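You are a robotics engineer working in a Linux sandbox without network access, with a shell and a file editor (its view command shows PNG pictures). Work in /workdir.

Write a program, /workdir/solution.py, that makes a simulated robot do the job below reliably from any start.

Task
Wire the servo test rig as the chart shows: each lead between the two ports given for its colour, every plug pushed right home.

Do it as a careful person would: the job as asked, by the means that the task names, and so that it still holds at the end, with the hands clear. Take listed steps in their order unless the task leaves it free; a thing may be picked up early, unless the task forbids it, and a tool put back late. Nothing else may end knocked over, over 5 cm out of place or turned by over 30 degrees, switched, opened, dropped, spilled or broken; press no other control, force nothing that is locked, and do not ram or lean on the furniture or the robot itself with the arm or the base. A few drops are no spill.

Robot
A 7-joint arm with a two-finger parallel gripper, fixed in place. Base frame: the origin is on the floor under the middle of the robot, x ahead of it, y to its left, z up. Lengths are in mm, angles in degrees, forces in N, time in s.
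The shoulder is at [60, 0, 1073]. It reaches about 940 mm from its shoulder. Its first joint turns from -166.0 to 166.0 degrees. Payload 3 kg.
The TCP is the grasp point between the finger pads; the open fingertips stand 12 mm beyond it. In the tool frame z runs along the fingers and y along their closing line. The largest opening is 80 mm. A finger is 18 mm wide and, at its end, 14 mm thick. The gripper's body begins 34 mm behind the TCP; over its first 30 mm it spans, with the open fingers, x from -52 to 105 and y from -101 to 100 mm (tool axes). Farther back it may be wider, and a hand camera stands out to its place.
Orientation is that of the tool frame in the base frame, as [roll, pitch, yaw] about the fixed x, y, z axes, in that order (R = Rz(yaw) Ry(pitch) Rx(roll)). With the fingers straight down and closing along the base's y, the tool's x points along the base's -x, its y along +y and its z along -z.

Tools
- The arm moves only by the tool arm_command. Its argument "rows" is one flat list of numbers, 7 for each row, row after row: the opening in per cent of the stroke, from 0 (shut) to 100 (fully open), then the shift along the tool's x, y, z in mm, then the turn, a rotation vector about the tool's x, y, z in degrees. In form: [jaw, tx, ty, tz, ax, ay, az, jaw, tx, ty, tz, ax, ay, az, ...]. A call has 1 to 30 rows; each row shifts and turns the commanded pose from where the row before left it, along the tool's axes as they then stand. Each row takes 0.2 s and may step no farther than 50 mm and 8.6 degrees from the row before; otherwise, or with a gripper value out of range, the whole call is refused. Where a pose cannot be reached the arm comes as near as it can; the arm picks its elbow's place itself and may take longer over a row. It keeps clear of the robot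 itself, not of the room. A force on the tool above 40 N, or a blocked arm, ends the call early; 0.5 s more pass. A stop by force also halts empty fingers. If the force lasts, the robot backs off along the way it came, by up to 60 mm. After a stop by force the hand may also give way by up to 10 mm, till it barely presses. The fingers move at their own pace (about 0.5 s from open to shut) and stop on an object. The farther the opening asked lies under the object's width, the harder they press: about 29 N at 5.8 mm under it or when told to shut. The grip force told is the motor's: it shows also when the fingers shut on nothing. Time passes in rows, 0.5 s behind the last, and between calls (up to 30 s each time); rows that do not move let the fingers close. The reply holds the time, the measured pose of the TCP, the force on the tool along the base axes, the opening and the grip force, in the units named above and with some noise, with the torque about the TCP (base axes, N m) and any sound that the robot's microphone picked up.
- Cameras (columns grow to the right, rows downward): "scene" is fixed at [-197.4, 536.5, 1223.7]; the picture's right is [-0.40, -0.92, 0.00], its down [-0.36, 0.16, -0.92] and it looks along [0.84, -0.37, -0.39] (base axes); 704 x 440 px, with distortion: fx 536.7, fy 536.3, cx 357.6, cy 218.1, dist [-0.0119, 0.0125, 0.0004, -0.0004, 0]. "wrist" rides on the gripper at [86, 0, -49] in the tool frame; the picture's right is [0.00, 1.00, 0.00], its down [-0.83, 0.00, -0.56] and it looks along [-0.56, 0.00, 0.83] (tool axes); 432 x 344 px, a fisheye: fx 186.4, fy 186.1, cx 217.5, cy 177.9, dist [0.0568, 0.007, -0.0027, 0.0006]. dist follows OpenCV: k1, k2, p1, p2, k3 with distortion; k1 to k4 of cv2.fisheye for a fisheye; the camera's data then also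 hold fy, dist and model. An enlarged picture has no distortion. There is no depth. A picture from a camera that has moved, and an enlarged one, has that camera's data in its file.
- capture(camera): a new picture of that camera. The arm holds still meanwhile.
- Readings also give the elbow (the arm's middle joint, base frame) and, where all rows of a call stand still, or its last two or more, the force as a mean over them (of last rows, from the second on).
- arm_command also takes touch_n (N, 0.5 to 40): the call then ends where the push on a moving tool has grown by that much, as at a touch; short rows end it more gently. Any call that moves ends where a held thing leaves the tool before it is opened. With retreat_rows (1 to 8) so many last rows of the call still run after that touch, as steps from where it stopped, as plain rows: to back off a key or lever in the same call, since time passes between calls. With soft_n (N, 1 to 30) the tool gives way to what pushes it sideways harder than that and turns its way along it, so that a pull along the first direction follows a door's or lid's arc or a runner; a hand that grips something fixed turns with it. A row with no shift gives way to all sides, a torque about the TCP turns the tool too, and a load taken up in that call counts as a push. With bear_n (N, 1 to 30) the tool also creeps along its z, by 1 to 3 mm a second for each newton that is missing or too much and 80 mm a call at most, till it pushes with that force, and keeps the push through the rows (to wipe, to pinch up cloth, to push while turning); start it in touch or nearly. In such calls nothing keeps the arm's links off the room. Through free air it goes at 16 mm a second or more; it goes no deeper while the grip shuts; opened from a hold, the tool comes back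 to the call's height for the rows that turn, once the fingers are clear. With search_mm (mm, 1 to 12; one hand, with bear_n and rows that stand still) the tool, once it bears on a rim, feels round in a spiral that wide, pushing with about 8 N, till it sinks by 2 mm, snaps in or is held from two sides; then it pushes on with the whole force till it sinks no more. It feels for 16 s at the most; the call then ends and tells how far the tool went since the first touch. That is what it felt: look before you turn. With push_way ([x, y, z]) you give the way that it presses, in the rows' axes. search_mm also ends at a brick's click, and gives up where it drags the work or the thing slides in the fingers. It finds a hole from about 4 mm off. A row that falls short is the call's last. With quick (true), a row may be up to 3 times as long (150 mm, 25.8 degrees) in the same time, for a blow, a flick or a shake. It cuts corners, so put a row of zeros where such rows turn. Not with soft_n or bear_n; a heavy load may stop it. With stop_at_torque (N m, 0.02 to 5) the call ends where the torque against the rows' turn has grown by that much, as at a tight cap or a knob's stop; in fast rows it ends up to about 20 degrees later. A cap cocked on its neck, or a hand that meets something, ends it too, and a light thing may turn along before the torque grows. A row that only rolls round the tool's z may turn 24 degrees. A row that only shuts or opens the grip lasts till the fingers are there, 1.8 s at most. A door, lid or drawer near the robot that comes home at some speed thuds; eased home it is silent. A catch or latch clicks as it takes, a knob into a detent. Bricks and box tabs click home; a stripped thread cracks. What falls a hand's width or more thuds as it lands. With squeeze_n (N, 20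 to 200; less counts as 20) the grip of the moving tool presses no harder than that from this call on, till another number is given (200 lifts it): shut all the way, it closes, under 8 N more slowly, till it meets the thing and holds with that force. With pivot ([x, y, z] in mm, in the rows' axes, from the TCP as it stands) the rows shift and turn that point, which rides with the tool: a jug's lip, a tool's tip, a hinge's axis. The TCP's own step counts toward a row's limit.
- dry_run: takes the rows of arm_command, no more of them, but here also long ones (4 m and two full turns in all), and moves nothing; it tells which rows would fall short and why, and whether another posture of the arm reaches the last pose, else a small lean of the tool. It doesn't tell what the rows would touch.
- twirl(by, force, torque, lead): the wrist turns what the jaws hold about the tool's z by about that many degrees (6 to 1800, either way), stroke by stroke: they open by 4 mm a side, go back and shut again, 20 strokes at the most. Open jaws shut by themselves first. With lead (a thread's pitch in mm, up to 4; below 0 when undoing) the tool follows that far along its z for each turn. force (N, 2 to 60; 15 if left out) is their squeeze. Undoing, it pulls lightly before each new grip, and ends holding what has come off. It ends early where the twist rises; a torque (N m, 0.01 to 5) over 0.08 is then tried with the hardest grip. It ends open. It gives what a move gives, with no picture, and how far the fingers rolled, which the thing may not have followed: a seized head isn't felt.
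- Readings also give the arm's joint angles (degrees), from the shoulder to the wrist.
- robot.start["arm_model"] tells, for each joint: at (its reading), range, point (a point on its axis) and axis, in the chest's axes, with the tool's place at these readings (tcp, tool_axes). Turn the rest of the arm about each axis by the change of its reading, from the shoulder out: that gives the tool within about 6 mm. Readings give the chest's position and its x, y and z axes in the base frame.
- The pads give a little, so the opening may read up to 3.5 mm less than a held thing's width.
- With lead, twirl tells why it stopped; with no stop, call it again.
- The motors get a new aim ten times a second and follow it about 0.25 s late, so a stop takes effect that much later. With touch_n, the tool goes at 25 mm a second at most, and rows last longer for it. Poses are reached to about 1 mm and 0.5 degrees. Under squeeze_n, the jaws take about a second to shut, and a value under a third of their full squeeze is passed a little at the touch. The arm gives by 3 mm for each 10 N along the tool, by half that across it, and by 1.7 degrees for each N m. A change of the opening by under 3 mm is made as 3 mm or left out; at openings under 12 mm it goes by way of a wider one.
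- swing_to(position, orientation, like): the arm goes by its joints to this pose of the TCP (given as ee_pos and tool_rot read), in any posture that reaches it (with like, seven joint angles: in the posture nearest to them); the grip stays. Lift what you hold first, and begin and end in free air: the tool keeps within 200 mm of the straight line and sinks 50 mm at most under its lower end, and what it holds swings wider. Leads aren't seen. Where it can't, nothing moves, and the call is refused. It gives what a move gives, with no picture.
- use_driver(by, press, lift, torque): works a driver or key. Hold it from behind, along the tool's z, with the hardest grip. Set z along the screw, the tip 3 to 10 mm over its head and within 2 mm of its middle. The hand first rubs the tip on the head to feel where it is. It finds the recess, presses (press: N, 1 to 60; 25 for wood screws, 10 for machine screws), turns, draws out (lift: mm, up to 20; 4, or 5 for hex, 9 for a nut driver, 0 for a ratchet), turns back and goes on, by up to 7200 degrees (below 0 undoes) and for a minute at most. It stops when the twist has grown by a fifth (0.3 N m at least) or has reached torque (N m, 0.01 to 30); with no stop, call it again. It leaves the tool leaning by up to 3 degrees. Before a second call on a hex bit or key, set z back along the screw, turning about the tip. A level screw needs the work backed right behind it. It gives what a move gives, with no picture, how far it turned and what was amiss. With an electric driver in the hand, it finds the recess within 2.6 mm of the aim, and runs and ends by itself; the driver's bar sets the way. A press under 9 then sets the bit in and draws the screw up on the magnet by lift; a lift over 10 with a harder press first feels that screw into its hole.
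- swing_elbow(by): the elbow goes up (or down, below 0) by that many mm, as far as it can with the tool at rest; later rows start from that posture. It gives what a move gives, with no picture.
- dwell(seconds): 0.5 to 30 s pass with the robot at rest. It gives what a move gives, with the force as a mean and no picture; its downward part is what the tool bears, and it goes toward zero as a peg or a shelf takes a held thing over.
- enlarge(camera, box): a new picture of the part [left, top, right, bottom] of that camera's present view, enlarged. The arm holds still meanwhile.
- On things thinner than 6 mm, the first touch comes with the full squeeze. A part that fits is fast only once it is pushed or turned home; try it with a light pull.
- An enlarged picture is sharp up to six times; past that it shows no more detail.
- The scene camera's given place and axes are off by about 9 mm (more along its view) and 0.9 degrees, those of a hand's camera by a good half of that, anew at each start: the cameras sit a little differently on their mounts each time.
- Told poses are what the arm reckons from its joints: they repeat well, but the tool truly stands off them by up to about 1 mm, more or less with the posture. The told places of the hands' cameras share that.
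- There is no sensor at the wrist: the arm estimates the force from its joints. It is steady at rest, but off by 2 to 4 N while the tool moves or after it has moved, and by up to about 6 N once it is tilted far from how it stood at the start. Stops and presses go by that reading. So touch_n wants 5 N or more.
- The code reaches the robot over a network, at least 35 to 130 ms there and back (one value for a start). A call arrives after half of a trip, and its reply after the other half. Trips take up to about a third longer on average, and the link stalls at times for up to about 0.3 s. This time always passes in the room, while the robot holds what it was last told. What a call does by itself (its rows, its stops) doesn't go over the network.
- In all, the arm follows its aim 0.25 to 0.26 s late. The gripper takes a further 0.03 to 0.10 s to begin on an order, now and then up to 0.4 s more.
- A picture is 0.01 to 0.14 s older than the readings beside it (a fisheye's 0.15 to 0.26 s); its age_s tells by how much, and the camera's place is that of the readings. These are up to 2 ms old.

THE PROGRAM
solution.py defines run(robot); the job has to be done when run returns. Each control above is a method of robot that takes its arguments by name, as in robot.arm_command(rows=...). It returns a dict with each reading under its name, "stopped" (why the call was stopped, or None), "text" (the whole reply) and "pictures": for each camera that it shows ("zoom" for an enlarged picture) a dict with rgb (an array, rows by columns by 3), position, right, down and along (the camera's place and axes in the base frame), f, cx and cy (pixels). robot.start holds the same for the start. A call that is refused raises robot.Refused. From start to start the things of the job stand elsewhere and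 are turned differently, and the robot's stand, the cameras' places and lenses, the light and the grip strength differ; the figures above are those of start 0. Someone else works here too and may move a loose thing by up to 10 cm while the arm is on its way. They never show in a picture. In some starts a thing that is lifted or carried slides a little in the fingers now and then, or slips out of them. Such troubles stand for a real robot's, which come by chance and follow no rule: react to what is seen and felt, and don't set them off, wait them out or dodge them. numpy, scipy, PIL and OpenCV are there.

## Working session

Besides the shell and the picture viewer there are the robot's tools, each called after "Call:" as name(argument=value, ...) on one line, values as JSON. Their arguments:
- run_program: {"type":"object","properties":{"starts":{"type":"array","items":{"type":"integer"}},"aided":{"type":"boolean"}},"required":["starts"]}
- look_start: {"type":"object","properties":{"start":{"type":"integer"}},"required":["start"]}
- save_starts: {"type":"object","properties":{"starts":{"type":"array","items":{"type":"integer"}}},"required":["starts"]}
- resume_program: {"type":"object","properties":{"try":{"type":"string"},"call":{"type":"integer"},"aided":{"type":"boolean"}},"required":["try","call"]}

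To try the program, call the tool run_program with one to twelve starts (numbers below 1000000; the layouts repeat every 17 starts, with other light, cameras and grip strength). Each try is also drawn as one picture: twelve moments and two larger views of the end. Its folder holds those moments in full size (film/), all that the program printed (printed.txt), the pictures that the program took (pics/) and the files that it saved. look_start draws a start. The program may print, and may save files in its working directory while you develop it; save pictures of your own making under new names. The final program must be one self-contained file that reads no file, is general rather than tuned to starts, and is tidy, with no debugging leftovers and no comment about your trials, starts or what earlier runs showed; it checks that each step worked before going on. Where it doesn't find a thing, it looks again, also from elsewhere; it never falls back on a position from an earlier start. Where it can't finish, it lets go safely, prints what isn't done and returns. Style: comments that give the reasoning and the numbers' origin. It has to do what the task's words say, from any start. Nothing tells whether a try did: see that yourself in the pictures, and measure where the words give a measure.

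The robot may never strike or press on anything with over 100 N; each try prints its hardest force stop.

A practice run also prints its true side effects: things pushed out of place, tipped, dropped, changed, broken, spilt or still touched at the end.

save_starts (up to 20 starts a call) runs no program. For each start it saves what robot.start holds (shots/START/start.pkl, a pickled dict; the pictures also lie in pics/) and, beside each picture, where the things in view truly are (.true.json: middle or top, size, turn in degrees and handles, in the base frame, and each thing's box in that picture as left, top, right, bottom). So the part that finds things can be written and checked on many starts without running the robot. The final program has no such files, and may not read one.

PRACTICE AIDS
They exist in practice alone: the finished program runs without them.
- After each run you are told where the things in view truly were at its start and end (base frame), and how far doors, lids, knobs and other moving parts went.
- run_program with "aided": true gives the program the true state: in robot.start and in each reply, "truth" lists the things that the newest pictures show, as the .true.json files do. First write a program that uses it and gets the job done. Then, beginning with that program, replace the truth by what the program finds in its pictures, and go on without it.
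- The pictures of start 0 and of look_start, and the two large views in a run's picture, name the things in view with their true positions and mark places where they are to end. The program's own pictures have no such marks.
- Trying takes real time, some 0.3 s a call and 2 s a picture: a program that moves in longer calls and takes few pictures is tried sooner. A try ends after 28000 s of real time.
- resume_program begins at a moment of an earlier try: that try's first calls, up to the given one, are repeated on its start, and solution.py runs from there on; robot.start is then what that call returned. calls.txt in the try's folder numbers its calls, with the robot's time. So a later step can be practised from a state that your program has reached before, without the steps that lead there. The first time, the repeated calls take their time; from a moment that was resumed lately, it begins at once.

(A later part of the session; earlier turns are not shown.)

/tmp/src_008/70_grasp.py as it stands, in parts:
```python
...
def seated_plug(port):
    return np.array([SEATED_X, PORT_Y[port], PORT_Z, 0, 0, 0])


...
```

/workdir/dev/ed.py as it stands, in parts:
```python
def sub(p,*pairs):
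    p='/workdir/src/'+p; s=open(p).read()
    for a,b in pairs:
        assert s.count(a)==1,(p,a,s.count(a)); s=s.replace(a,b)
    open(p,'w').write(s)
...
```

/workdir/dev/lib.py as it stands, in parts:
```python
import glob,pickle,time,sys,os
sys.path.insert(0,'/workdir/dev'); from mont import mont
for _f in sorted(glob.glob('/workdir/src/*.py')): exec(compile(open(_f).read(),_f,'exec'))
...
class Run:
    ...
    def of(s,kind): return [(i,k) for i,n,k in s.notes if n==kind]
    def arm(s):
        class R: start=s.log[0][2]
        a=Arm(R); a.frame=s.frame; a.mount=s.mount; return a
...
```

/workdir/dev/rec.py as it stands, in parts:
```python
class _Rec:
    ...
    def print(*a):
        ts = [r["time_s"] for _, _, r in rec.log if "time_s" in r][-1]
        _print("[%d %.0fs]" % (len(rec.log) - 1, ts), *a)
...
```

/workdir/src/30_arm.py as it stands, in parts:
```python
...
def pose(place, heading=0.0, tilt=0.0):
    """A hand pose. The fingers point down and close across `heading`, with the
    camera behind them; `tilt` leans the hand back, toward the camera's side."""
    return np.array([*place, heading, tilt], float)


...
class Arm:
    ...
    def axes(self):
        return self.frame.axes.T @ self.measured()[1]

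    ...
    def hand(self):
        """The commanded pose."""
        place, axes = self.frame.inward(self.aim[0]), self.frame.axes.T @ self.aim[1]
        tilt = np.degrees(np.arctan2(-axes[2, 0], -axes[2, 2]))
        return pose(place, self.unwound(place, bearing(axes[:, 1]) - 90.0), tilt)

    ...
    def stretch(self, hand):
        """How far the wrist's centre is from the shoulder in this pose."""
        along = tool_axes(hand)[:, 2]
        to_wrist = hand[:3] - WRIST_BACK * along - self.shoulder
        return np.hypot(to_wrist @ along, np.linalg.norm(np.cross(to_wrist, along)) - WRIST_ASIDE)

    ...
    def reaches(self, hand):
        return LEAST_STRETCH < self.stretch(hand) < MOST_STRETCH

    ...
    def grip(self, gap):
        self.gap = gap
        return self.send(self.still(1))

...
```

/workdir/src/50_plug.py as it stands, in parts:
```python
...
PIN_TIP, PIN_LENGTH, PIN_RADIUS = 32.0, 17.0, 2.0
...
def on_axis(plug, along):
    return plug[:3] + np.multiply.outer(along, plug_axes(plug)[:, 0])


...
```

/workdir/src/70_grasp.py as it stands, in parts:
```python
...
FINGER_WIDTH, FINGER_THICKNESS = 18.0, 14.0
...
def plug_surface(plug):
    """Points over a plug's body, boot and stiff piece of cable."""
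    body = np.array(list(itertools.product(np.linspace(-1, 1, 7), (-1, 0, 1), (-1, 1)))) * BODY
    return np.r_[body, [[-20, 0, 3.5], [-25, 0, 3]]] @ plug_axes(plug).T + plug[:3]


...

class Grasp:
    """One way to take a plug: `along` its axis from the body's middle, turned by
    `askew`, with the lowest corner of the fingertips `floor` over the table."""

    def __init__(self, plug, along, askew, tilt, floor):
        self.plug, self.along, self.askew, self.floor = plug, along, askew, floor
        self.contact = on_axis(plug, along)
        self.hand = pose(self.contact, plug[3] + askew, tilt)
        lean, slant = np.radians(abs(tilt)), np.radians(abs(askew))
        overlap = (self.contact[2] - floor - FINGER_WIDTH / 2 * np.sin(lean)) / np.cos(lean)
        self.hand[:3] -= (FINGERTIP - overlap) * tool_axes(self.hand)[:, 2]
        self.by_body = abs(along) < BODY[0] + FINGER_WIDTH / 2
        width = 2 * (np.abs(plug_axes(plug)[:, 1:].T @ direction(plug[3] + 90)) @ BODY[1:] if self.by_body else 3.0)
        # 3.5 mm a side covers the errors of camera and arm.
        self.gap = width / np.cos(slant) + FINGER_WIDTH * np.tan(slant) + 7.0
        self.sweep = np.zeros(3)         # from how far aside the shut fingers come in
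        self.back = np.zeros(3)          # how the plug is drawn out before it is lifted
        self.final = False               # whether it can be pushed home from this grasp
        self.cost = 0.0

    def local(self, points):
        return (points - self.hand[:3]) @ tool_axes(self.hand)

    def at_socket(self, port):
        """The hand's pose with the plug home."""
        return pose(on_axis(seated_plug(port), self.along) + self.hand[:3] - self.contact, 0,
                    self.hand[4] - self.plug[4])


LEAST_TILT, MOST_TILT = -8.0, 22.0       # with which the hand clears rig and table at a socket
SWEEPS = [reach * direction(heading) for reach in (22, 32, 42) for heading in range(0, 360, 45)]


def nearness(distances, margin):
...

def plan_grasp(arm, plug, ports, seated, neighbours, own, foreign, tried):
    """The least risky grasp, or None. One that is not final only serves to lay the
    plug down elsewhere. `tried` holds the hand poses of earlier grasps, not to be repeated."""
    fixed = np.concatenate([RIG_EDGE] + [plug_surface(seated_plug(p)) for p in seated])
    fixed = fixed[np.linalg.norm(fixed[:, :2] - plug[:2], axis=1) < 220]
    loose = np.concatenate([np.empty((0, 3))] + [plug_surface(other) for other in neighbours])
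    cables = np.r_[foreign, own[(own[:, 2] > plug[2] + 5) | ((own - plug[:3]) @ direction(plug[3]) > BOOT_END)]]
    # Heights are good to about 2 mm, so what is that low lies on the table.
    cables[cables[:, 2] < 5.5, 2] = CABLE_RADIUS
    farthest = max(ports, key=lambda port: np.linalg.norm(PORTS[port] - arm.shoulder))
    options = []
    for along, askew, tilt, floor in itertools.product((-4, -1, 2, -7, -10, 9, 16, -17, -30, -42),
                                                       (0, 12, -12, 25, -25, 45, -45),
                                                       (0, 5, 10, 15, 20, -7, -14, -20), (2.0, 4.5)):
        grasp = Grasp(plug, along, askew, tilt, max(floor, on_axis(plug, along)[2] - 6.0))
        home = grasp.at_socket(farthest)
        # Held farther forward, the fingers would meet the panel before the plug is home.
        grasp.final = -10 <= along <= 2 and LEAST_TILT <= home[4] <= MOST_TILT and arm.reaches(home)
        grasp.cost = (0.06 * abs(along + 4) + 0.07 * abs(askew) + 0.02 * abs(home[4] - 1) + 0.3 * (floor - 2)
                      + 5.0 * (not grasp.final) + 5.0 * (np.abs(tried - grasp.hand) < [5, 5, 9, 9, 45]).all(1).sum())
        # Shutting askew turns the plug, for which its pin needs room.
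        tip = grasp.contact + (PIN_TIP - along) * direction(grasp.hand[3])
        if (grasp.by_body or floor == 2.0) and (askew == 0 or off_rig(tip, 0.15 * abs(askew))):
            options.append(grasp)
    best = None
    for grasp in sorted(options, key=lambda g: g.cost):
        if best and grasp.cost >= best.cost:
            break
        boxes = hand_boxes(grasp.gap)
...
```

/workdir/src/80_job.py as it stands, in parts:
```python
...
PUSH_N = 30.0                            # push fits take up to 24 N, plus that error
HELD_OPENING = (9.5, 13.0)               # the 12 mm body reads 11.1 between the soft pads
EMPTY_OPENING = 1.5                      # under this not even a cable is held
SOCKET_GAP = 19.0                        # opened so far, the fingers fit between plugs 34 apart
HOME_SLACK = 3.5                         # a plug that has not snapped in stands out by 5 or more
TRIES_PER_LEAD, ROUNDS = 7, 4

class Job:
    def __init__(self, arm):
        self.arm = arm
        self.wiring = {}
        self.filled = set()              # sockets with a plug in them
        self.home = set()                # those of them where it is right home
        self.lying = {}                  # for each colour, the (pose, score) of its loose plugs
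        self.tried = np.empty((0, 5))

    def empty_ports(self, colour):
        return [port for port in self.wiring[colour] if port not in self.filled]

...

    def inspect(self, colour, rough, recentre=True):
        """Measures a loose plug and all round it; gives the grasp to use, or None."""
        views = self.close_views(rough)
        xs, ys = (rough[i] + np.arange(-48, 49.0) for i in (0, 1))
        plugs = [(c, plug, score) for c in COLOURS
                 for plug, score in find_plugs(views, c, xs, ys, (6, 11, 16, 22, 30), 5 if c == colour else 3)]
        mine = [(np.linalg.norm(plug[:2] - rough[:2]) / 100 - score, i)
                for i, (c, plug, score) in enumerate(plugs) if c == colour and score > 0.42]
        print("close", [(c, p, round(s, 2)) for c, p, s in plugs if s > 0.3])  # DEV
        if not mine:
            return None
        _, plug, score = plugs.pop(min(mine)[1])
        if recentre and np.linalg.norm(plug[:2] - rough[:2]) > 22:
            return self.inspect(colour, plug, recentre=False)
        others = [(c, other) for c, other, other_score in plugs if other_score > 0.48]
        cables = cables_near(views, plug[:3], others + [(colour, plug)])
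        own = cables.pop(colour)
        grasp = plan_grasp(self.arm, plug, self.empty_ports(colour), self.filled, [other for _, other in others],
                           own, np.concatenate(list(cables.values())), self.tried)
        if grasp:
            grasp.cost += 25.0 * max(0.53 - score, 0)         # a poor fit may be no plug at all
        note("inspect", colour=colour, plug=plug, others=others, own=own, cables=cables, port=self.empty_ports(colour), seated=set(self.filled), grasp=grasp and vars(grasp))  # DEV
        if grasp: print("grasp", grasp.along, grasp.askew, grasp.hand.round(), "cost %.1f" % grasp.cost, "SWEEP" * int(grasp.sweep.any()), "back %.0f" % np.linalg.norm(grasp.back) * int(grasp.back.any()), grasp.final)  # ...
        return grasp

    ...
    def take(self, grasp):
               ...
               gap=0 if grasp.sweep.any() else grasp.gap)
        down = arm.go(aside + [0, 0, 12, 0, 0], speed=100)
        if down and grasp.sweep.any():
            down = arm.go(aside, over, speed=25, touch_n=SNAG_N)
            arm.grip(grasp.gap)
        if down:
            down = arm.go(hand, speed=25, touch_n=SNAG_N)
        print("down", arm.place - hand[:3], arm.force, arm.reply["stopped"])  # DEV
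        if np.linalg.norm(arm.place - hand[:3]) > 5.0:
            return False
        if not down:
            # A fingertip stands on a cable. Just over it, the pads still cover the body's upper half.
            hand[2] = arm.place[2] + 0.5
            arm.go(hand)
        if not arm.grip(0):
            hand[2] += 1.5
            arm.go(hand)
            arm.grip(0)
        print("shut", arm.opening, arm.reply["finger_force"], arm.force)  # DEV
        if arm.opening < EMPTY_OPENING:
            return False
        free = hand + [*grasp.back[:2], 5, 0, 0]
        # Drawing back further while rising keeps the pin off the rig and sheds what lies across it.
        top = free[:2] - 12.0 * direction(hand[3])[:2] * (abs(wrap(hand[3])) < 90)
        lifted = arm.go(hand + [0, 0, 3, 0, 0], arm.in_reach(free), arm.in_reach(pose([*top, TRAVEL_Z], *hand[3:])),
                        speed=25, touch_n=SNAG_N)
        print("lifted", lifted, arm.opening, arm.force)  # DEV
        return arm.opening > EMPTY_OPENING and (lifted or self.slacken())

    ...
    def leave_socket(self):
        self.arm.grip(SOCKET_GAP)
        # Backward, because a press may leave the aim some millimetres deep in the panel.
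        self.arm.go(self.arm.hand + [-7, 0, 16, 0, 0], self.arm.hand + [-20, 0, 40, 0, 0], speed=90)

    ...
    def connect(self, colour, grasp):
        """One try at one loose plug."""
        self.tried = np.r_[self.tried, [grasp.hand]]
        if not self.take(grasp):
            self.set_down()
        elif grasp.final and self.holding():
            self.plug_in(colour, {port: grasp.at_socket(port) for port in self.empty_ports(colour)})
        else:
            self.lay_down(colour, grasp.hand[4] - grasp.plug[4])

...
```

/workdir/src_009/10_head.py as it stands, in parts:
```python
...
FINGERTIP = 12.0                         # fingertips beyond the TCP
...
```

View /workdir/v/a.png

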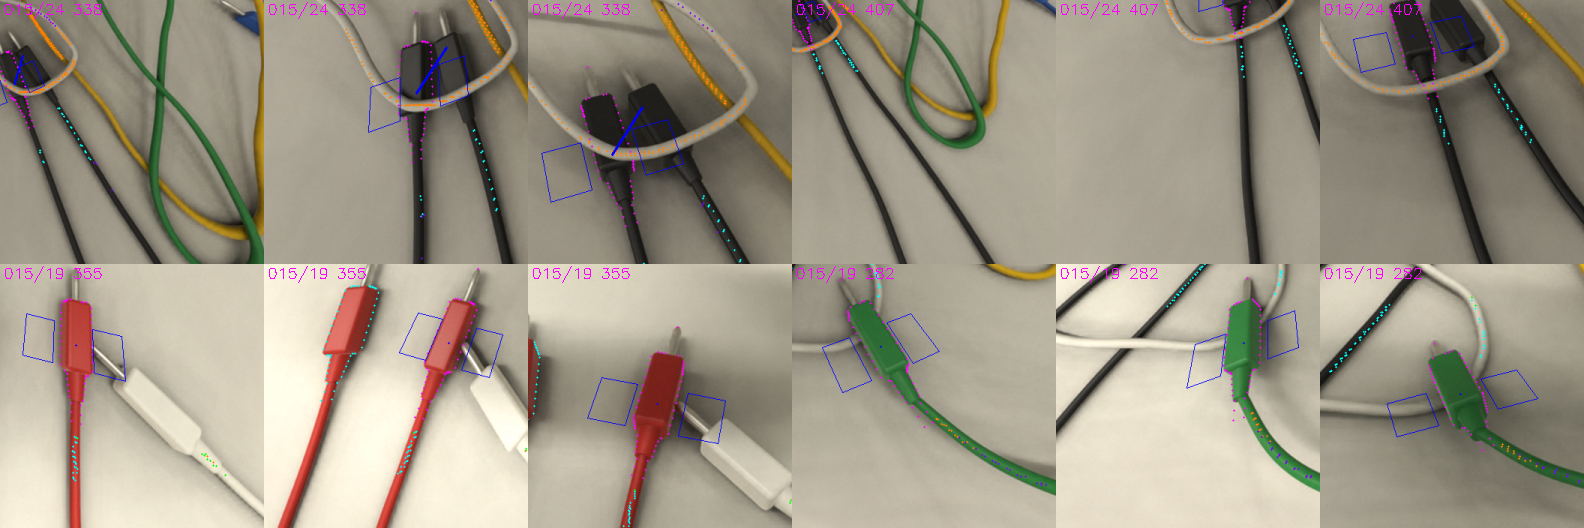

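```bash
cd /workdir && cat > /tmp/e5.py <<'EOF'
import sys; sys.path.insert(0,'/workdir/dev')
from ed import *
sub('80_job.py',
('HELD_OPENING = (9.5, 13.0)               # the 12 mm body reads 11.1 between the soft pads',
 'HELD_OPENING = (9.5, 16.2)               # in the soft pads the body reads 11.1, or 15.4 edge to edge'),
('TRIES_PER_LEAD, ROUNDS = 7, 4','TRIES_PER_LEAD, ROUNDS = 7, 6'),
('''        self.tried = np.empty((0, 5))
''','''        self.tried = np.empty((0, 5))    # the hand's poses in all grasps so far
        self.felt = np.empty((0, 3))     # where the fingertips met something that was not seen
'''),
('def inspect(self, colour, rough, recentre=True):','def inspect(self, colour, rough, recentre=2):'),
('self.inspect(colour, plug, recentre=False)','self.inspect(colour, plug, recentre - 1)'),
('''        grasp = plan_grasp(self.arm, plug, self.empty_ports(colour), self.filled, [other for _, other in others],
''','''        loose = np.concatenate([self.felt] + [plug_surface(other) for _, other in others])
        grasp = plan_grasp(self.arm, plug, self.empty_ports(colour), self.filled, loose,
'''),
('''        if np.linalg.norm(arm.place - hand[:3]) > 5.0:
            return False
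''','''        if np.linalg.norm(arm.place - hand[:3]) > 5.0:
            tips = [[0, side * (arm.opening + FINGER_THICKNESS) / 2, FINGERTIP] for side in (-1, 1)]
            self.felt = np.r_[self.felt, arm.place + tips @ arm.axes.T]
            return False
'''),
('''        free = hand + [*grasp.back[:2], 5, 0, 0]
''','''        self.felt = np.empty((0, 3))
        free = hand + [*grasp.back[:2], 5, 0, 0]
'''),
('''        self.arm.grip(SOCKET_GAP)
''','''        self.arm.grip(max(SOCKET_GAP, self.arm.opening + 5.5))
'''))
sub('70_grasp.py',
('''def plan_grasp(arm, plug, ports, seated, neighbours, own, foreign, tried):
    """The least risky grasp, or None. One that is not final only serves to lay the
    plug down elsewhere. `tried` holds the hand poses of earlier grasps, not to be repeated."""''',
'''def plan_grasp(arm, plug, ports, seated, loose, own, foreign, tried):
    """The least risky grasp, or None. One that is not final only serves to lay the plug
    down elsewhere. `loose` holds points on other loose plugs, `own` and `foreign` points
    on cables, and `tried` the hand poses of earlier grasps, which are not to be repeated."""'''),
('''    loose = np.concatenate([np.empty((0, 3))] + [plug_surface(other) for other in neighbours])
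''',''),
('''        """The hand's pose with the plug home."""
        return pose(on_axis(seated_plug(port), self.along) + self.hand[:3] - self.contact, 0,
                    self.hand[4] - self.plug[4])


LEAST_TILT, MOST_TILT = -8.0, 22.0       # with which the hand clears rig and table at a socket
''','''        """The hand's pose with the plug home, and the middle of its pin at the socket's height."""
        drop = (PIN_TIP - PIN_LENGTH / 2 - self.along) * np.sin(np.radians(self.slant))
        return pose(on_axis(seated_plug(port), self.along) + self.hand[:3] - self.contact - [0, 0, drop], 0,
                    self.level_tilt + self.slant)


'''),
('''class Grasp:''','''LEAST_TILT, MOST_TILT = -8.0, 22.0       # with which the hand clears rig and table at a socket


class Grasp:'''),
('self.plug, self.along, self.askew, self.floor = plug, along, askew, floor','''self.along, self.askew, self.floor = along, askew, floor
        self.level_tilt = tilt - plug[4]                 # the hand's, with the plug level
        self.slant = np.clip(self.level_tilt, LEAST_TILT, MOST_TILT) - self.level_tilt     # the plug's, at a socket'''),
('lean, slant = np.radians(abs(tilt)), np.radians(abs(askew))','lean, skew = np.radians(abs(tilt)), np.radians(abs(askew))'),
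('width / np.cos(slant) + FINGER_WIDTH * np.tan(slant)','width / np.cos(skew) + FINGER_WIDTH * np.tan(skew)'),
('LEAST_TILT <= home[4] <= MOST_TILT and arm.reaches(home)','abs(grasp.slant) < 5 and arm.reaches(home)'),
('''+ 0.3 * (floor - 2)
                      + 5.0 * (not grasp.final) + 5.0''','''+ 0.3 * (floor - 2)
                      + (0.4 * abs(grasp.slant) if grasp.final else 5.0)
                      + 5.0'''))
sub('80_job.py',('grasp.hand[4] - grasp.plug[4]','grasp.level_tilt'))
EOF
python3 /tmp/e5.py; sh mk.sh; cat > dev/t24.py <<'EOF'
import sys; sys.path.insert(0,'/workdir/dev')
from lib import *
r=Run('015_start28'); arm=r.arm()
for i,k in r.of('inspect')[8:14]:
    g=plan_grasp(arm,k['plug'],k['port'],k['seated'],np.concatenate([np.empty((0,3))]+[plug_surface(p) for c,p in k['others']]),k['own'],np.concatenate(list(k['cables'].values())),np.empty((0,5)))
    print(i,k['plug'],g.hand,round(g.cost,1),g.final,g.at_socket(k['port'][0]),round(arm.stretch(g.at_socket(k['port'][0]))))
print(arm.shoulder)
EOF
python3 dev/t24.py
```

```text
225 [-211.5 -193.1    6.     0.5    0.2   -1.4] [-221.5 -193.2   14.    12.5    0. ] 1.2 True [ -24.5 -269.    51.     0.    -0.2] 697
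253 [-148.4 -236.8   14.2   44.4   26.2   -2.1] [-153.1 -241.4   20.8   44.4   20. ] 5.1 False [ -20.7 -271.1   51.4    0.    -6.2] 717
279 [-191.5 -255.9   14.4    9.1   28.7   11.5] [-194.9 -256.5   18.5    9.1    0. ] 5.2 False [ -18.5 -269.    39.3    0.    -8. ] 723
299 [-191.9 -256.6   13.9    7.9   28.9   11.7] [-195.3 -257.1   17.9    7.9    0. ] 5.2 False [ -18.5 -269.    39.2    0.    -8. ] 723
331 [-185.  -255.4   14.4    9.9   28.5   10.9] [-188.4 -256.    18.5    9.9    0. ] 5.2 False [ -18.5 -269.    39.4    0.    -8. ] 723
363 [-191.6 -255.5   14.4    8.    29.2   12.6] [-195.  -256.    18.4    8.     0. ] 5.2 False [ -18.5 -269.    39.1    0.    -8. ] 723
[-579.7  279.7  333.9]
```

Call:
run_program(starts=[26,31,33,35,36,38,40,41,42,45,49,63], aided=true)

```text
start 26: the program ran to its end; ended at 918 s after 381 calls; force stops 0; side effects: none; picture: runs/016_start26/film.png
truly, at the start (base frame, mm): green test lead middle [460.0, 113.0, 742.0]; green test plug middle [554.0, 207.0, 746.0], turned -55.0 degrees; green test plug middle [580.0, 170.0, 746.0], turned -55.0 degrees; red test lead middle [346.0, 4.0, 743.0]; red test plug middle [478.0, 28.0, 746.0], turned -88.0 degrees; red test plug middle [470.0, -13.0, 746.0], turned -85.0 degrees; yellow test lead middle [387.0, -60.0, 743.0]; yellow test plug middle [519.0, -68.0, 746.0], turned -99.0 degrees; yellow test plug middle [511.0, -113.0, 746.0], turned -106.0 degrees; black test lead middle [437.0, -146.0, 742.0]; black test plug middle [565.0, -172.0, 746.0], turned -112.0 degrees; black test plug middle [548.0, -215.0, 746.0], turned -112.0 degrees; white test lead middle [341.0, -294.0, 742.0]; white test plug middle [460.0, -234.0, 746.0], turned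 -73.0 degrees; white test plug middle [473.0, -278.0, 746.0], turned -73.0 degrees; blue test lead middle [434.0, -332.0, 742.0]
truly, at the end (base frame, mm): green test lead middle [489.0, -303.0, 758.0]; green test plug middle [610.0, -335.0, 783.0], turned -90.0 degrees; green test plug middle [610.0, -261.0, 783.0], turned -90.0 degrees; red test lead middle [486.0, 48.0, 761.0]; red test plug middle [610.0, 93.0, 783.0], turned 124.0 degrees; red test plug middle [610.0, 4.0, 783.0], turned -90.0 degrees; yellow test lead middle [495.0, -295.0, 759.0]; yellow test plug middle [610.0, -193.0, 783.0], turned -90.0 degrees; yellow test plug middle [610.0, -407.0, 783.0], turned -90.0 degrees; black test lead middle [507.0, -1.0, 771.0]; black test plug middle [610.0, -139.0, 783.0], turned -91.0 degrees; black test plug middle [610.0, 131.0, 783.0], turned 90.0 degrees; white test lead middle [492.0, -49.0, 760.0]; white test plug middle [610.0, -105.0, 783.0], turned -90.0 degrees; white test plug middle [610.0, -34.0, 783.0], turned -90.0 degrees; blue test lead middle [490.0, -312.0, 759.0]
                                                                                                                                                                                                                                                                                                                                                                                                                                                                                                                                                                                                                                                                                                                                                                                                                                                                                                                                                                                                                                                                                                                                                                                                                                                                                                                                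                                                                                                                                                                                                                                                                                                                                                                                                                                                                                                                                                                                                                                                                                                                                                                                                                                                                                                                                                                                                                                                                                                                                                                                                                                                                  .

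start 31: the program ran to its end; ended at 1025 s after 402 calls; force stops 0; side effects: none; picture: runs/016_start31/film.png
truly, at the start (base frame, mm): green test lead middle [267.0, 391.0, 744.0]; green test plug middle [297.0, 521.0, 746.0], turned -21.0 degrees; green test plug middle [337.0, 504.0, 746.0], turned -23.0 degrees; red test lead middle [280.0, 370.0, 743.0]; red test plug middle [385.0, 445.0, 746.0], turned -65.0 degrees; red test plug middle [402.0, 415.0, 746.0], turned -58.0 degrees; yellow test lead middle [452.0, 320.0, 742.0]; yellow test plug middle [511.0, 440.0, 746.0], turned -36.0 degrees; yellow test plug middle [548.0, 413.0, 746.0], turned -36.0 degrees; black test lead middle [466.0, 230.0, 742.0]; black test plug middle [558.0, 323.0, 746.0], turned -55.0 degrees; black test plug middle [584.0, 285.0, 746.0], turned -55.0 degrees; white test lead middle [575.0, 204.0, 742.0]; white test plug middle [679.0, 287.0, 746.0], turned -61.0 degrees; white test plug middle [701.0, 247.0, 746.0], turned -61.0 degrees; blue test lead middle [664.0, 91.0, 742.0]
truly, at the end (base frame, mm): green test lead middle [622.0, 210.0, 762.0]; green test plug middle [739.0, 265.0, 783.0], turned -45.0 degrees; green test plug middle [687.0, 318.0, 783.0], turned -45.0 degrees; red test lead middle [380.0, 448.0, 765.0]; red test plug middle [437.0, 568.0, 783.0], turned -45.0 degrees; red test plug middle [500.0, 505.0, 783.0], turned -24.0 degrees; yellow test lead middle [632.0, 206.0, 759.0]; yellow test plug middle [639.0, 366.0, 783.0], turned -45.0 degrees; yellow test plug middle [790.0, 215.0, 783.0], turned -45.0 degrees; black test lead middle [436.0, 422.0, 765.0]; black test plug middle [601.0, 404.0, 783.0], turned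 -45.0 degrees; black test plug middle [410.0, 595.0, 783.0], turned 135.0 degrees; white test lead middle [459.0, 375.0, 758.0]; white test plug middle [526.0, 478.0, 783.0], turned -45.0 degrees; white test plug middle [577.0, 428.0, 783.0], turned -45.0 degrees; blue test lead middle [637.0, 212.0, 761.0]
                                                                                                                                                                                                                                                                                                                                                                                                                                                                                                                                                                                                                                                                                                                                                                                                                                                                                                                                                                                                                                                                                                                                                                                                                                                                                                                                                                                                                                                                                                                                                                                                                                                                                                                                                                                                                                                                                                                                                                                                                                                                                                                                                                          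                                                                                                                                                                                                                                                                                                                                                                                                                        .

start 33: the program ran to its end; ended at 894 s after 382 calls; force stops 0; side effects: none; picture: runs/016_start33/film.png
truly, at the start (base frame, mm): green test lead middle [221.0, 365.0, 742.0]; green test plug middle [295.0, 475.0, 746.0], turned -44.0 degrees; green test plug middle [328.0, 443.0, 746.0], turned -44.0 degrees; red test lead middle [336.0, 192.0, 741.0]; red test plug middle [412.0, 297.0, 746.0], turned -47.0 degrees; red test plug middle [444.0, 265.0, 746.0], turned -47.0 degrees; yellow test lead middle [353.0, 445.0, 743.0]; yellow test plug middle [465.0, 516.0, 746.0], turned -72.0 degrees; yellow test plug middle [480.0, 472.0, 746.0], turned -72.0 degrees; black test lead middle [454.0, 276.0, 742.0]; black test plug middle [536.0, 377.0, 746.0], turned -49.0 degrees; black test plug middle [566.0, 342.0, 746.0], turned -49.0 degrees; white test lead middle [521.0, 234.0, 742.0]; white test plug middle [628.0, 312.0, 746.0], turned -64.0 degrees; white test plug middle [648.0, 271.0, 746.0], turned -64.0 degrees; blue test lead middle [544.0, 51.0, 742.0]
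truly, at the end (base frame, mm): green test lead middle [637.0, 196.0, 760.0]; green test plug middle [739.0, 265.0, 783.0], turned -45.0 degrees; green test plug middle [687.0, 318.0, 783.0], turned -45.0 degrees; red test lead middle [390.0, 450.0, 759.0]; red test plug middle [499.0, 505.0, 783.0], turned -45.0 degrees; red test plug middle [437.0, 568.0, 783.0], turned -45.0 degrees; yellow test lead middle [643.0, 224.0, 763.0]; yellow test plug middle [790.0, 215.0, 783.0], turned -45.0 degrees; yellow test plug middle [639.0, 366.0, 783.0], turned -45.0 degrees; black test lead middle [432.0, 424.0, 764.0]; black test plug middle [410.0, 595.0, 783.0], turned -45.0 degrees; black test plug middle [601.0, 404.0, 783.0], turned -45.0 degrees; white test lead middle [457.0, 369.0, 757.0]; white test plug middle [526.0, 478.0, 783.0], turned -45.0 degrees; white test plug middle [577.0, 428.0, 783.0], turned -45.0 degrees; blue test lead middle [631.0, 203.0, 756.0]
                                                                                                                                                                                                                                                                                                                                                                                                                                                                                                                                                                                                                                                                                                                                                                                                                                                                                                                                                                                                                                                                                                                                                                                                                                                                                                                                                                                                                                                                     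                                                                                                                                                                                                                                                                                                                                                                                                                                                                                                                                                                                                                                                                                                                                                                                                                                                                                                                                                                                                                                                                                                                             .

start 35: the program ran to its end; ended at 1058 s after 448 calls; force stops 3, the hardest at 40 N; side effects: none; picture: runs/016_start35/film.png
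truly, at the start (base frame, mm): green test lead middle [349.0, 349.0, 743.0]; green test plug middle [409.0, 469.0, 746.0], turned -36.0 degrees; green test plug middle [445.0, 440.0, 746.0], turned -38.0 degrees; red test lead middle [393.0, 301.0, 743.0]; red test plug middle [483.0, 386.0, 746.0], turned -58.0 degrees; red test plug middle [512.0, 363.0, 746.0], turned -55.0 degrees; yellow test lead middle [421.0, 226.0, 742.0]; yellow test plug middle [523.0, 312.0, 746.0], turned -60.0 degrees; yellow test plug middle [546.0, 273.0, 746.0], turned -60.0 degrees; black test lead middle [513.0, 135.0, 742.0]; black test plug middle [592.0, 239.0, 746.0], turned -47.0 degrees; black test plug middle [623.0, 205.0, 746.0], turned -47.0 degrees; white test lead middle [673.0, 50.0, 742.0]; white test plug middle [720.0, 174.0, 746.0], turned -31.0 degrees; white test plug middle [760.0, 151.0, 746.0], turned -31.0 degrees; blue test lead middle [738.0, -76.0, 742.0]
truly, at the end (base frame, mm): green test lead middle [658.0, 105.0, 758.0]; green test plug middle [775.0, 159.0, 783.0], turned -45.0 degrees; green test plug middle [722.0, 212.0, 783.0], turned -45.0 degrees; red test lead middle [418.0, 340.0, 758.0]; red test plug middle [472.0, 462.0, 783.0], turned -45.0 degrees; red test plug middle [535.0, 399.0, 783.0], turned -45.0 degrees; yellow test lead middle [664.0, 104.0, 760.0]; yellow test plug middle [674.0, 260.0, 783.0], turned -45.0 degrees; yellow test plug middle [826.0, 108.0, 783.0], turned 132.0 degrees; black test lead middle [467.0, 320.0, 770.0]; black test plug middle [636.0, 298.0, 783.0], turned -45.0 degrees; black test plug middle [445.0, 489.0, 783.0], turned 135.0 degrees; white test lead middle [512.0, 253.0, 757.0]; white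 test plug middle [612.0, 322.0, 783.0], turned -45.0 degrees; white test plug middle [562.0, 372.0, 783.0], turned -45.0 degrees; blue test lead middle [669.0, 107.0, 764.0]
                                                                                                                                                                                                                                                                                                                                                                                                                                                                                                                                                                                                                                                                                                                                                                                                                                                                                                                                                                                                                                                                                                                                                                                                                                                                                                                                                                                                                                                                                                                                                                                                                                                                                                                                                                                                                                                                                                                                                                                                                                                                                                                                                                                                                                                                                                                 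                                                                                                                                                                                                                                                                                 .

start 36: the program ran to its end; ended at 913 s after 363 calls; force stops 0; side effects: none; picture: runs/016_start36/film.png
truly, at the start (base frame, mm): green test lead middle [405.0, 339.0, 742.0]; green test plug middle [432.0, 469.0, 746.0], turned -22.0 degrees; green test plug middle [475.0, 452.0, 746.0], turned -22.0 degrees; red test lead middle [393.0, 256.0, 745.0]; red test plug middle [471.0, 364.0, 746.0], turned -45.0 degrees; red test plug middle [521.0, 299.0, 750.0], turned -62.0 degrees; yellow test lead middle [502.0, 270.0, 742.0]; yellow test plug middle [624.0, 324.0, 746.0], turned -73.0 degrees; yellow test plug middle [635.0, 278.0, 746.0], turned -76.0 degrees; black test lead middle [566.0, 158.0, 742.0]; black test plug middle [680.0, 221.0, 746.0], turned -71.0 degrees; black test plug middle [695.0, 177.0, 746.0], turned -71.0 degrees; white test lead middle [743.0, 5.0, 742.0]; white test plug middle [739.0, 136.0, 746.0], turned -10.0 degrees; white test plug middle [784.0, 133.0, 746.0], turned -9.0 degrees; blue test lead middle [714.0, -21.0, 745.0]
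truly, at the end (base frame, mm): green test lead middle [739.0, 97.0, 758.0]; green test plug middle [845.0, 159.0, 783.0], turned -45.0 degrees; green test plug middle [793.0, 212.0, 783.0], turned -45.0 degrees; red test lead middle [489.0, 340.0, 758.0]; red test plug middle [543.0, 462.0, 783.0], turned -45.0 degrees; red test plug middle [606.0, 399.0, 783.0], turned -45.0 degrees; yellow test lead middle [751.0, 115.0, 758.0]; yellow test plug middle [896.0, 109.0, 783.0], turned -45.0 degrees; yellow test plug middle [745.0, 260.0, 783.0], turned -45.0 degrees; black test lead middle [538.0, 323.0, 767.0]; black test plug middle [707.0, 298.0, 783.0], turned -45.0 degrees; black test plug middle [516.0, 489.0, 783.0], turned 135.0 degrees; white test lead middle [573.0, 255.0, 756.0]; white test plug middle [633.0, 372.0, 783.0], turned -45.0 degrees; white test plug middle [683.0, 322.0, 783.0], turned -45.0 degrees; blue test lead middle [736.0, 96.0, 761.0]
                                                                                                                                                                                                                                                                                                                                                                                                                                                                                                                                                                                                                                                                                                                                                                                                                                                                                                                                                                                                                                                                                                                                                                                                                                                                                                                                                                                                                                                                       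                                                                                                                                                                                                                                                                                                                                                                                                                                                                                                                                                                                                                                                                                                                                                                                                                                                                                                                                                                                                                                                                                                                           .

start 38: the program ran to its end; ended at 1062 s after 425 calls; force stops 0; side effects: none; picture: runs/016_start38/film.png
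truly, at the start (base frame, mm): green test lead middle [355.0, 391.0, 742.0]; green test plug middle [466.0, 465.0, 746.0], turned -66.0 degrees; green test plug middle [484.0, 422.0, 746.0], turned -67.0 degrees; red test lead middle [478.0, 279.0, 743.0]; red test plug middle [532.0, 403.0, 746.0], turned -33.0 degrees; red test plug middle [561.0, 369.0, 746.0], turned -27.0 degrees; yellow test lead middle [460.0, 215.0, 743.0]; yellow test plug middle [571.0, 281.0, 746.0], turned -70.0 degrees; yellow test plug middle [582.0, 267.0, 746.0], turned -58.0 degrees; black test lead middle [569.0, 221.0, 742.0]; black test plug middle [676.0, 299.0, 746.0], turned -71.0 degrees; black test plug middle [691.0, 255.0, 746.0], turned -71.0 degrees; white test lead middle [646.0, 45.0, 742.0]; white test plug middle [729.0, 153.0, 746.0], turned -40.0 degrees; white test plug middle [751.0, 119.0, 746.0], turned -48.0 degrees; blue test lead middle [710.0, 23.0, 744.0]
truly, at the end (base frame, mm): green test lead middle [801.0, 79.0, 765.0]; green test plug middle [845.0, 159.0, 783.0], turned -104.0 degrees; green test plug middle [793.0, 212.0, 783.0], turned -45.0 degrees; red test lead middle [497.0, 344.0, 758.0]; red test plug middle [606.0, 399.0, 783.0], turned -45.0 degrees; red test plug middle [543.0, 462.0, 783.0], turned -45.0 degrees; yellow test lead middle [734.0, 106.0, 757.0]; yellow test plug middle [745.0, 260.0, 783.0], turned -45.0 degrees; yellow test plug middle [896.0, 109.0, 783.0], turned -45.0 degrees; black test lead middle [541.0, 318.0, 760.0]; black test plug middle [516.0, 489.0, 783.0], turned -45.0 degrees; black test plug middle [707.0, 298.0, 783.0], turned -45.0 degrees; white test lead middle [570.0, 263.0, 758.0]; white test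 plug middle [683.0, 322.0, 783.0], turned -45.0 degrees; white test plug middle [632.0, 372.0, 783.0], turned -45.0 degrees; blue test lead middle [734.0, 100.0, 757.0]
                                                                                                                                                                                                                                                                                                                                                                                                                                                                                                                                                                                                                                                                                                                                                                                                                                                                                                                                                                                                                                                                                                                                                                                                                                                                                                                                                                                                                                                                                                                                                                                                                                                                                                                                                                                                                                                                                                                                                                                                                                                                                                                                                                                                                                                                                                                      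                                                                                                                                                                                                                                                                            .

start 40: the program ran to its end; ended at 1141 s after 479 calls; force stops 0; side effects: none; picture: runs/016_start40/film.png
truly, at the start (base frame, mm): green test lead middle [340.0, 350.0, 742.0]; green test plug middle [382.0, 476.0, 746.0], turned -28.0 degrees; green test plug middle [423.0, 455.0, 746.0], turned -28.0 degrees; red test lead middle [471.0, 297.0, 744.0]; red test plug middle [493.0, 423.0, 746.0], turned -22.0 degrees; red test plug middle [542.0, 409.0, 746.0], turned -24.0 degrees; yellow test lead middle [447.0, 298.0, 744.0]; yellow test plug middle [571.0, 360.0, 747.0], turned -78.0 degrees; yellow test plug middle [581.0, 276.0, 746.0], turned -87.0 degrees; black test lead middle [579.0, 114.0, 742.0]; black test plug middle [624.0, 235.0, 746.0], turned -33.0 degrees; black test plug middle [665.0, 214.0, 746.0], turned -32.0 degrees; white test lead middle [586.0, 43.0, 744.0]; white test plug middle [679.0, 143.0, 746.0], turned -46.0 degrees; white test plug middle [696.0, 109.0, 746.0], turned -51.0 degrees; blue test lead middle [761.0, -24.0, 742.0]
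truly, at the end (base frame, mm): green test lead middle [687.0, 146.0, 765.0]; green test plug middle [810.0, 195.0, 783.0], turned -45.0 degrees; green test plug middle [758.0, 247.0, 783.0], turned -45.0 degrees; red test lead middle [450.0, 392.0, 757.0]; red test plug middle [570.0, 435.0, 783.0], turned -45.0 degrees; red test plug middle [507.0, 497.0, 783.0], turned -45.0 degrees; yellow test lead middle [712.0, 145.0, 764.0]; yellow test plug middle [709.0, 295.0, 783.0], turned 135.0 degrees; yellow test plug middle [861.0, 144.0, 783.0], turned -31.0 degrees; black test lead middle [502.0, 357.0, 769.0]; black test plug middle [671.0, 333.0, 783.0], turned -45.0 degrees; black test plug middle [481.0, 524.0, 783.0], turned 135.0 degrees; white test lead middle [546.0, 289.0, 756.0]; white test plug middle [647.0, 357.0, 783.0], turned -45.0 degrees; white test plug middle [597.0, 408.0, 783.0], turned -45.0 degrees; blue test lead middle [699.0, 132.0, 762.0]
                                                                                                                                                                                                                                                                                                                                                                                                                                                                                                                                                                                                                                                                                                                                                                                                                                                                                                                                                                                                                                                                                                                                                                                                                                                                                                                                                                                                                                                                     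                                                                                                                                                                                                                                                                                                                                                                                                                                                                                                                                                                                                                                                                                                                                                                                                                                                                                                                                                                                                                                                                                                                             .

start 41: the program ran to its end; ended at 935 s after 378 calls; force stops 1, the hardest at 40 N; side effects: none; picture: runs/016_start41/film.png
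truly, at the start (base frame, mm): green test lead middle [433.0, 177.0, 742.0]; green test plug middle [557.0, 227.0, 746.0], turned -78.0 degrees; green test plug middle [566.0, 182.0, 746.0], turned -78.0 degrees; red test lead middle [346.0, 97.0, 742.0]; red test plug middle [476.0, 85.0, 746.0], turned -105.0 degrees; red test plug middle [464.0, 41.0, 746.0], turned -105.0 degrees; yellow test lead middle [368.0, -19.0, 742.0]; yellow test plug middle [501.0, -4.0, 746.0], turned -93.0 degrees; yellow test plug middle [498.0, -50.0, 746.0], turned -93.0 degrees; black test lead middle [375.0, -193.0, 742.0]; black test plug middle [490.0, -131.0, 746.0], turned -72.0 degrees; black test plug middle [504.0, -175.0, 746.0], turned -72.0 degrees; white test lead middle [494.0, -184.0, 745.0]; white test plug middle [584.0, -92.0, 746.0], turned -93.0 degrees; white test plug middle [581.0, -138.0, 746.0], turned -93.0 degrees; blue test lead middle [428.0, -465.0, 741.0]
truly, at the end (base frame, mm): green test lead middle [488.0, -252.0, 760.0]; green test plug middle [610.0, -285.0, 783.0], turned -90.0 degrees; green test plug middle [610.0, -211.0, 783.0], turned -90.0 degrees; red test lead middle [486.0, 101.0, 759.0]; red test plug middle [610.0, 143.0, 783.0], turned -90.0 degrees; red test plug middle [610.0, 54.0, 783.0], turned -90.0 degrees; yellow test lead middle [493.0, -251.0, 758.0]; yellow test plug middle [610.0, -143.0, 783.0], turned -90.0 degrees; yellow test plug middle [610.0, -357.0, 783.0], turned -90.0 degrees; black test lead middle [508.0, 46.0, 768.0]; black test plug middle [610.0, -89.0, 783.0], turned 90.0 degrees; black test plug middle [610.0, 181.0, 783.0], turned -90.0 degrees; white test lead middle [499.0, 4.0, 759.0];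 white test plug middle [610.0, -55.0, 783.0], turned -90.0 degrees; white test plug middle [610.0, 16.0, 783.0], turned 90.0 degrees; blue test lead middle [488.0, -253.0, 762.0]
                                                                                                                                                                                                                                                                                                                                                                                                                                                                                                                                                                                                                                                                                                                                                                                                                                                                                                                                                                                                                                                                                                                                                                                                                                                                                                                                                                                                                                                                                                                                                                                                                                                                                                                                                                                                                                                                                                                                                                                                                                                                                                                                                                                                                                                                                                            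                                                                                                                                                                                                                                                                                      .

start 42: the program ran to its end; ended at 915 s after 380 calls; force stops 0; side effects: none; picture: runs/016_start42/film.png
truly, at the start (base frame, mm): green test lead middle [202.0, 512.0, 742.0]; green test plug middle [313.0, 585.0, 746.0], turned -67.0 degrees; green test plug middle [331.0, 542.0, 746.0], turned -67.0 degrees; red test lead middle [262.0, 414.0, 742.0]; red test plug middle [369.0, 488.0, 746.0], turned -66.0 degrees; red test plug middle [388.0, 446.0, 746.0], turned -66.0 degrees; yellow test lead middle [382.0, 226.0, 742.0]; yellow test plug middle [442.0, 345.0, 746.0], turned -37.0 degrees; yellow test plug middle [479.0, 318.0, 746.0], turned -37.0 degrees; black test lead middle [478.0, 217.0, 742.0]; black test plug middle [555.0, 322.0, 746.0], turned -47.0 degrees; black test plug middle [587.0, 288.0, 746.0], turned -47.0 degrees; white test lead middle [500.0, 108.0, 742.0]; white test plug middle [597.0, 200.0, 746.0], turned -57.0 degrees; white test plug middle [623.0, 161.0, 746.0], turned -57.0 degrees; blue test lead middle [700.0, -36.0, 740.0]
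truly, at the end (base frame, mm): green test lead middle [586.0, 178.0, 756.0]; green test plug middle [704.0, 230.0, 783.0], turned -45.0 degrees; green test plug middle [651.0, 282.0, 783.0], turned -45.0 degrees; red test lead middle [347.0, 411.0, 758.0]; red test plug middle [401.0, 533.0, 783.0], turned -45.0 degrees; red test plug middle [464.0, 470.0, 783.0], turned -45.0 degrees; yellow test lead middle [604.0, 169.0, 760.0]; yellow test plug middle [755.0, 179.0, 783.0], turned 135.0 degrees; yellow test plug middle [603.0, 331.0, 783.0], turned -45.0 degrees; black test lead middle [395.0, 390.0, 764.0]; black test plug middle [374.0, 560.0, 783.0], turned -45.0 degrees; black test plug middle [565.0, 369.0, 783.0], turned -45.0 degrees; white test lead middle [426.0, 329.0, 756.0]; white test plug middle [491.0, 443.0, 783.0], turned -45.0 degrees; white test plug middle [541.0, 393.0, 783.0], turned -45.0 degrees; blue test lead middle [598.0, 179.0, 763.0]
                                                                                                                                                                                                                                                                                                                                                                                                                                                                                                                                                                                                                                                                                                                                                                                                                                                                                                                                                                                                                                                                                                                                                                                                                                                                                                                                                                                                                                                                     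                                                                                                                                                                                                                                                                                                                                                                                                                                                                                                                                                                                                                                                                                                                                                                                                                                                                                                                                                                                                                                                                                                                             .

start 45: the program ran to its end; ended at 1312 s after 538 calls; force stops 1, the hardest at 41 N; side effects: none; picture: runs/016_start45/film.png
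truly, at the start (base frame, mm): green test lead middle [303.0, -210.0, 742.0]; green test plug middle [395.0, -305.0, 746.0], turned -146.0 degrees; green test plug middle [359.0, -330.0, 746.0], turned -144.0 degrees; red test lead middle [208.0, -297.0, 742.0]; red test plug middle [330.0, -330.0, 746.0], turned -124.0 degrees; red test plug middle [302.0, -400.0, 746.0], turned -127.0 degrees; yellow test lead middle [266.0, -375.0, 743.0]; yellow test plug middle [368.0, -458.0, 746.0], turned -140.0 degrees; yellow test plug middle [337.0, -489.0, 746.0], turned -140.0 degrees; black test lead middle [78.0, -536.0, 742.0]; black test plug middle [199.0, -585.0, 746.0], turned -122.0 degrees; black test plug middle [174.0, -624.0, 746.0], turned -122.0 degrees; white test lead middle [-24.0, -544.0, 742.0]; white test plug middle [75.0, -632.0, 746.0], turned -141.0 degrees; white test plug middle [39.0, -661.0, 746.0], turned -141.0 degrees; blue test lead middle [-17.0, -688.0, 742.0]
truly, at the end (base frame, mm): green test lead middle [61.0, -621.0, 760.0]; green test plug middle [176.0, -687.0, 783.0], turned -135.0 degrees; green test plug middle [124.0, -739.0, 783.0], turned -135.0 degrees; red test lead middle [311.0, -376.0, 760.0]; red test plug middle [427.0, -437.0, 783.0], turned -135.0 degrees; red test plug middle [364.0, -500.0, 783.0], turned -135.0 degrees; yellow test lead middle [74.0, -630.0, 763.0]; yellow test plug middle [73.0, -790.0, 783.0], turned 45.0 degrees; yellow test plug middle [224.0, -639.0, 783.0], turned -135.0 degrees; black test lead middle [287.0, -437.0, 759.0]; black test plug middle [263.0, -601.0, 783.0], turned 45.0 degrees; black test plug middle [453.0, -410.0, 783.0], turned -135.0 degrees; white test lead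 middle [230.0, -462.0, 758.0]; white test plug middle [287.0, -577.0, 783.0], turned -135.0 degrees; white test plug middle [336.0, -527.0, 783.0], turned -134.0 degrees; blue test lead middle [55.0, -639.0, 758.0]
                                                                                                                                                                                                                                                                                                                                                                                                                                                                                                                                                                                                                                                                                                                                                                                                                                                                                                                                                                                                                                                                                                                                                                                                                                                                                                                                                                                                                                                                                                                                                                                                                                                                                                                                                                                                                                                                                                                                                                                                                                                                                                                                                                                                                                                                        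                                                                                                                                                                                                                                                                                                                          .

start 49: the program ran to its end; ended at 1383 s after 569 calls; force stops 0; side effects: none; picture: runs/016_start49/film.png
truly, at the start (base frame, mm): green test lead middle [239.0, 517.0, 742.0]; green test plug middle [330.0, 614.0, 746.0], turned -53.0 degrees; green test plug middle [358.0, 578.0, 746.0], turned -53.0 degrees; red test lead middle [367.0, 356.0, 744.0]; red test plug middle [357.0, 486.0, 746.0], turned -6.0 degrees; red test plug middle [403.0, 481.0, 746.0], turned -6.0 degrees; yellow test lead middle [392.0, 325.0, 744.0]; yellow test plug middle [470.0, 435.0, 746.0], turned -43.0 degrees; yellow test plug middle [501.0, 401.0, 746.0], turned -45.0 degrees; black test lead middle [480.0, 282.0, 742.0]; black test plug middle [560.0, 385.0, 746.0], turned -48.0 degrees; black test plug middle [591.0, 351.0, 746.0], turned -48.0 degrees; white test lead middle [505.0, 219.0, 742.0]; white test plug middle [602.0, 310.0, 746.0], turned -57.0 degrees; white test plug middle [628.0, 271.0, 746.0], turned -57.0 degrees; blue test lead middle [594.0, 72.0, 742.0]
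truly, at the end (base frame, mm): green test lead middle [592.0, 234.0, 756.0]; green test plug middle [652.0, 353.0, 783.0], turned -45.0 degrees; green test plug middle [704.0, 301.0, 783.0], turned -45.0 degrees; red test lead middle [341.0, 511.0, 764.0]; red test plug middle [464.0, 541.0, 783.0], turned -45.0 degrees; red test plug middle [401.0, 603.0, 783.0], turned -53.0 degrees; yellow test lead middle [606.0, 260.0, 765.0]; yellow test plug middle [603.0, 401.0, 783.0], turned 135.0 degrees; yellow test plug middle [755.0, 250.0, 783.0], turned -37.0 degrees; black test lead middle [392.0, 461.0, 774.0]; black test plug middle [565.0, 440.0, 783.0], turned 134.0 degrees; black test plug middle [374.0, 629.0, 783.0], turned -44.0 degrees; white test lead middle [422.0, 401.0, 763.0]; white test plug middle [491.0, 514.0, 783.0], turned -45.0 degrees; white test plug middle [541.0, 464.0, 783.0], turned -45.0 degrees; blue test lead middle [593.0, 239.0, 760.0]
                                                                                                                                                                                                                                                                                                                                                                                                                                                                                                                                                                                                                                                                                                                                                                                                                                                                                                                                                                                                                                                                                                                                                                                                                                                                                                                                                                                                                                                                     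                                                                                                                                                                                                                                                                                                                                                                                                                                                                                                                                                                                                                                                                                                                                                                                                                                                                                                                                                                                                                                                                                                                             .

start 63: the program ran to its end; ended at 924 s after 374 calls; force stops 0; side effects: none; picture: runs/016_start63/film.png
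truly, at the start (base frame, mm): green test lead middle [339.0, 423.0, 742.0]; green test plug middle [435.0, 515.0, 746.0], turned -56.0 degrees; green test plug middle [461.0, 476.0, 746.0], turned -56.0 degrees; red test lead middle [503.0, 293.0, 742.0]; red test plug middle [565.0, 407.0, 746.0], turned -39.0 degrees; red test plug middle [601.0, 379.0, 746.0], turned -39.0 degrees; yellow test lead middle [503.0, 192.0, 742.0]; yellow test plug middle [589.0, 294.0, 746.0], turned -50.0 degrees; yellow test plug middle [618.0, 258.0, 746.0], turned -50.0 degrees; black test lead middle [605.0, 112.0, 743.0]; black test plug middle [680.0, 224.0, 746.0], turned -43.0 degrees; black test plug middle [707.0, 185.0, 746.0], turned -41.0 degrees; white test lead middle [610.0, 47.0, 743.0]; white test plug middle [718.0, 116.0, 746.0], turned -68.0 degrees; white test plug middle [743.0, 81.0, 746.0], turned -66.0 degrees; blue test lead middle [714.0, 38.0, 742.0]
truly, at the end (base frame, mm): green test lead middle [730.0, 93.0, 762.0]; green test plug middle [793.0, 212.0, 783.0], turned -45.0 degrees; green test plug middle [845.0, 159.0, 783.0], turned -45.0 degrees; red test lead middle [491.0, 340.0, 757.0]; red test plug middle [543.0, 462.0, 783.0], turned -45.0 degrees; red test plug middle [606.0, 399.0, 783.0], turned -45.0 degrees; yellow test lead middle [734.0, 106.0, 766.0]; yellow test plug middle [745.0, 259.0, 783.0], turned -45.0 degrees; yellow test plug middle [896.0, 108.0, 783.0], turned -45.0 degrees; black test lead middle [539.0, 318.0, 766.0]; black test plug middle [707.0, 298.0, 783.0], turned 135.0 degrees; black test plug middle [516.0, 489.0, 783.0], turned 135.0 degrees; white test lead middle [559.0, 267.0, 756.0]; white test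 plug middle [632.0, 372.0, 783.0], turned -45.0 degrees; white test plug middle [683.0, 322.0, 783.0], turned -45.0 degrees; blue test lead middle [831.0, 119.0, 764.0]
                                                                                                                                                                                                                                                                                                                                                                                                                                                                                                                                                                                                                                                                                                                                                                                                                                                                                                                                                                                                                                                                                                                                                                                                                                                                                                                                                                                                                                                                                                                                                                                                                                                                                                                                                                                                                                                                                                                                                                                                                                                                                                                                                                                                                                                                                                                      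                                                                                                                                                                                                                                                                            .
```

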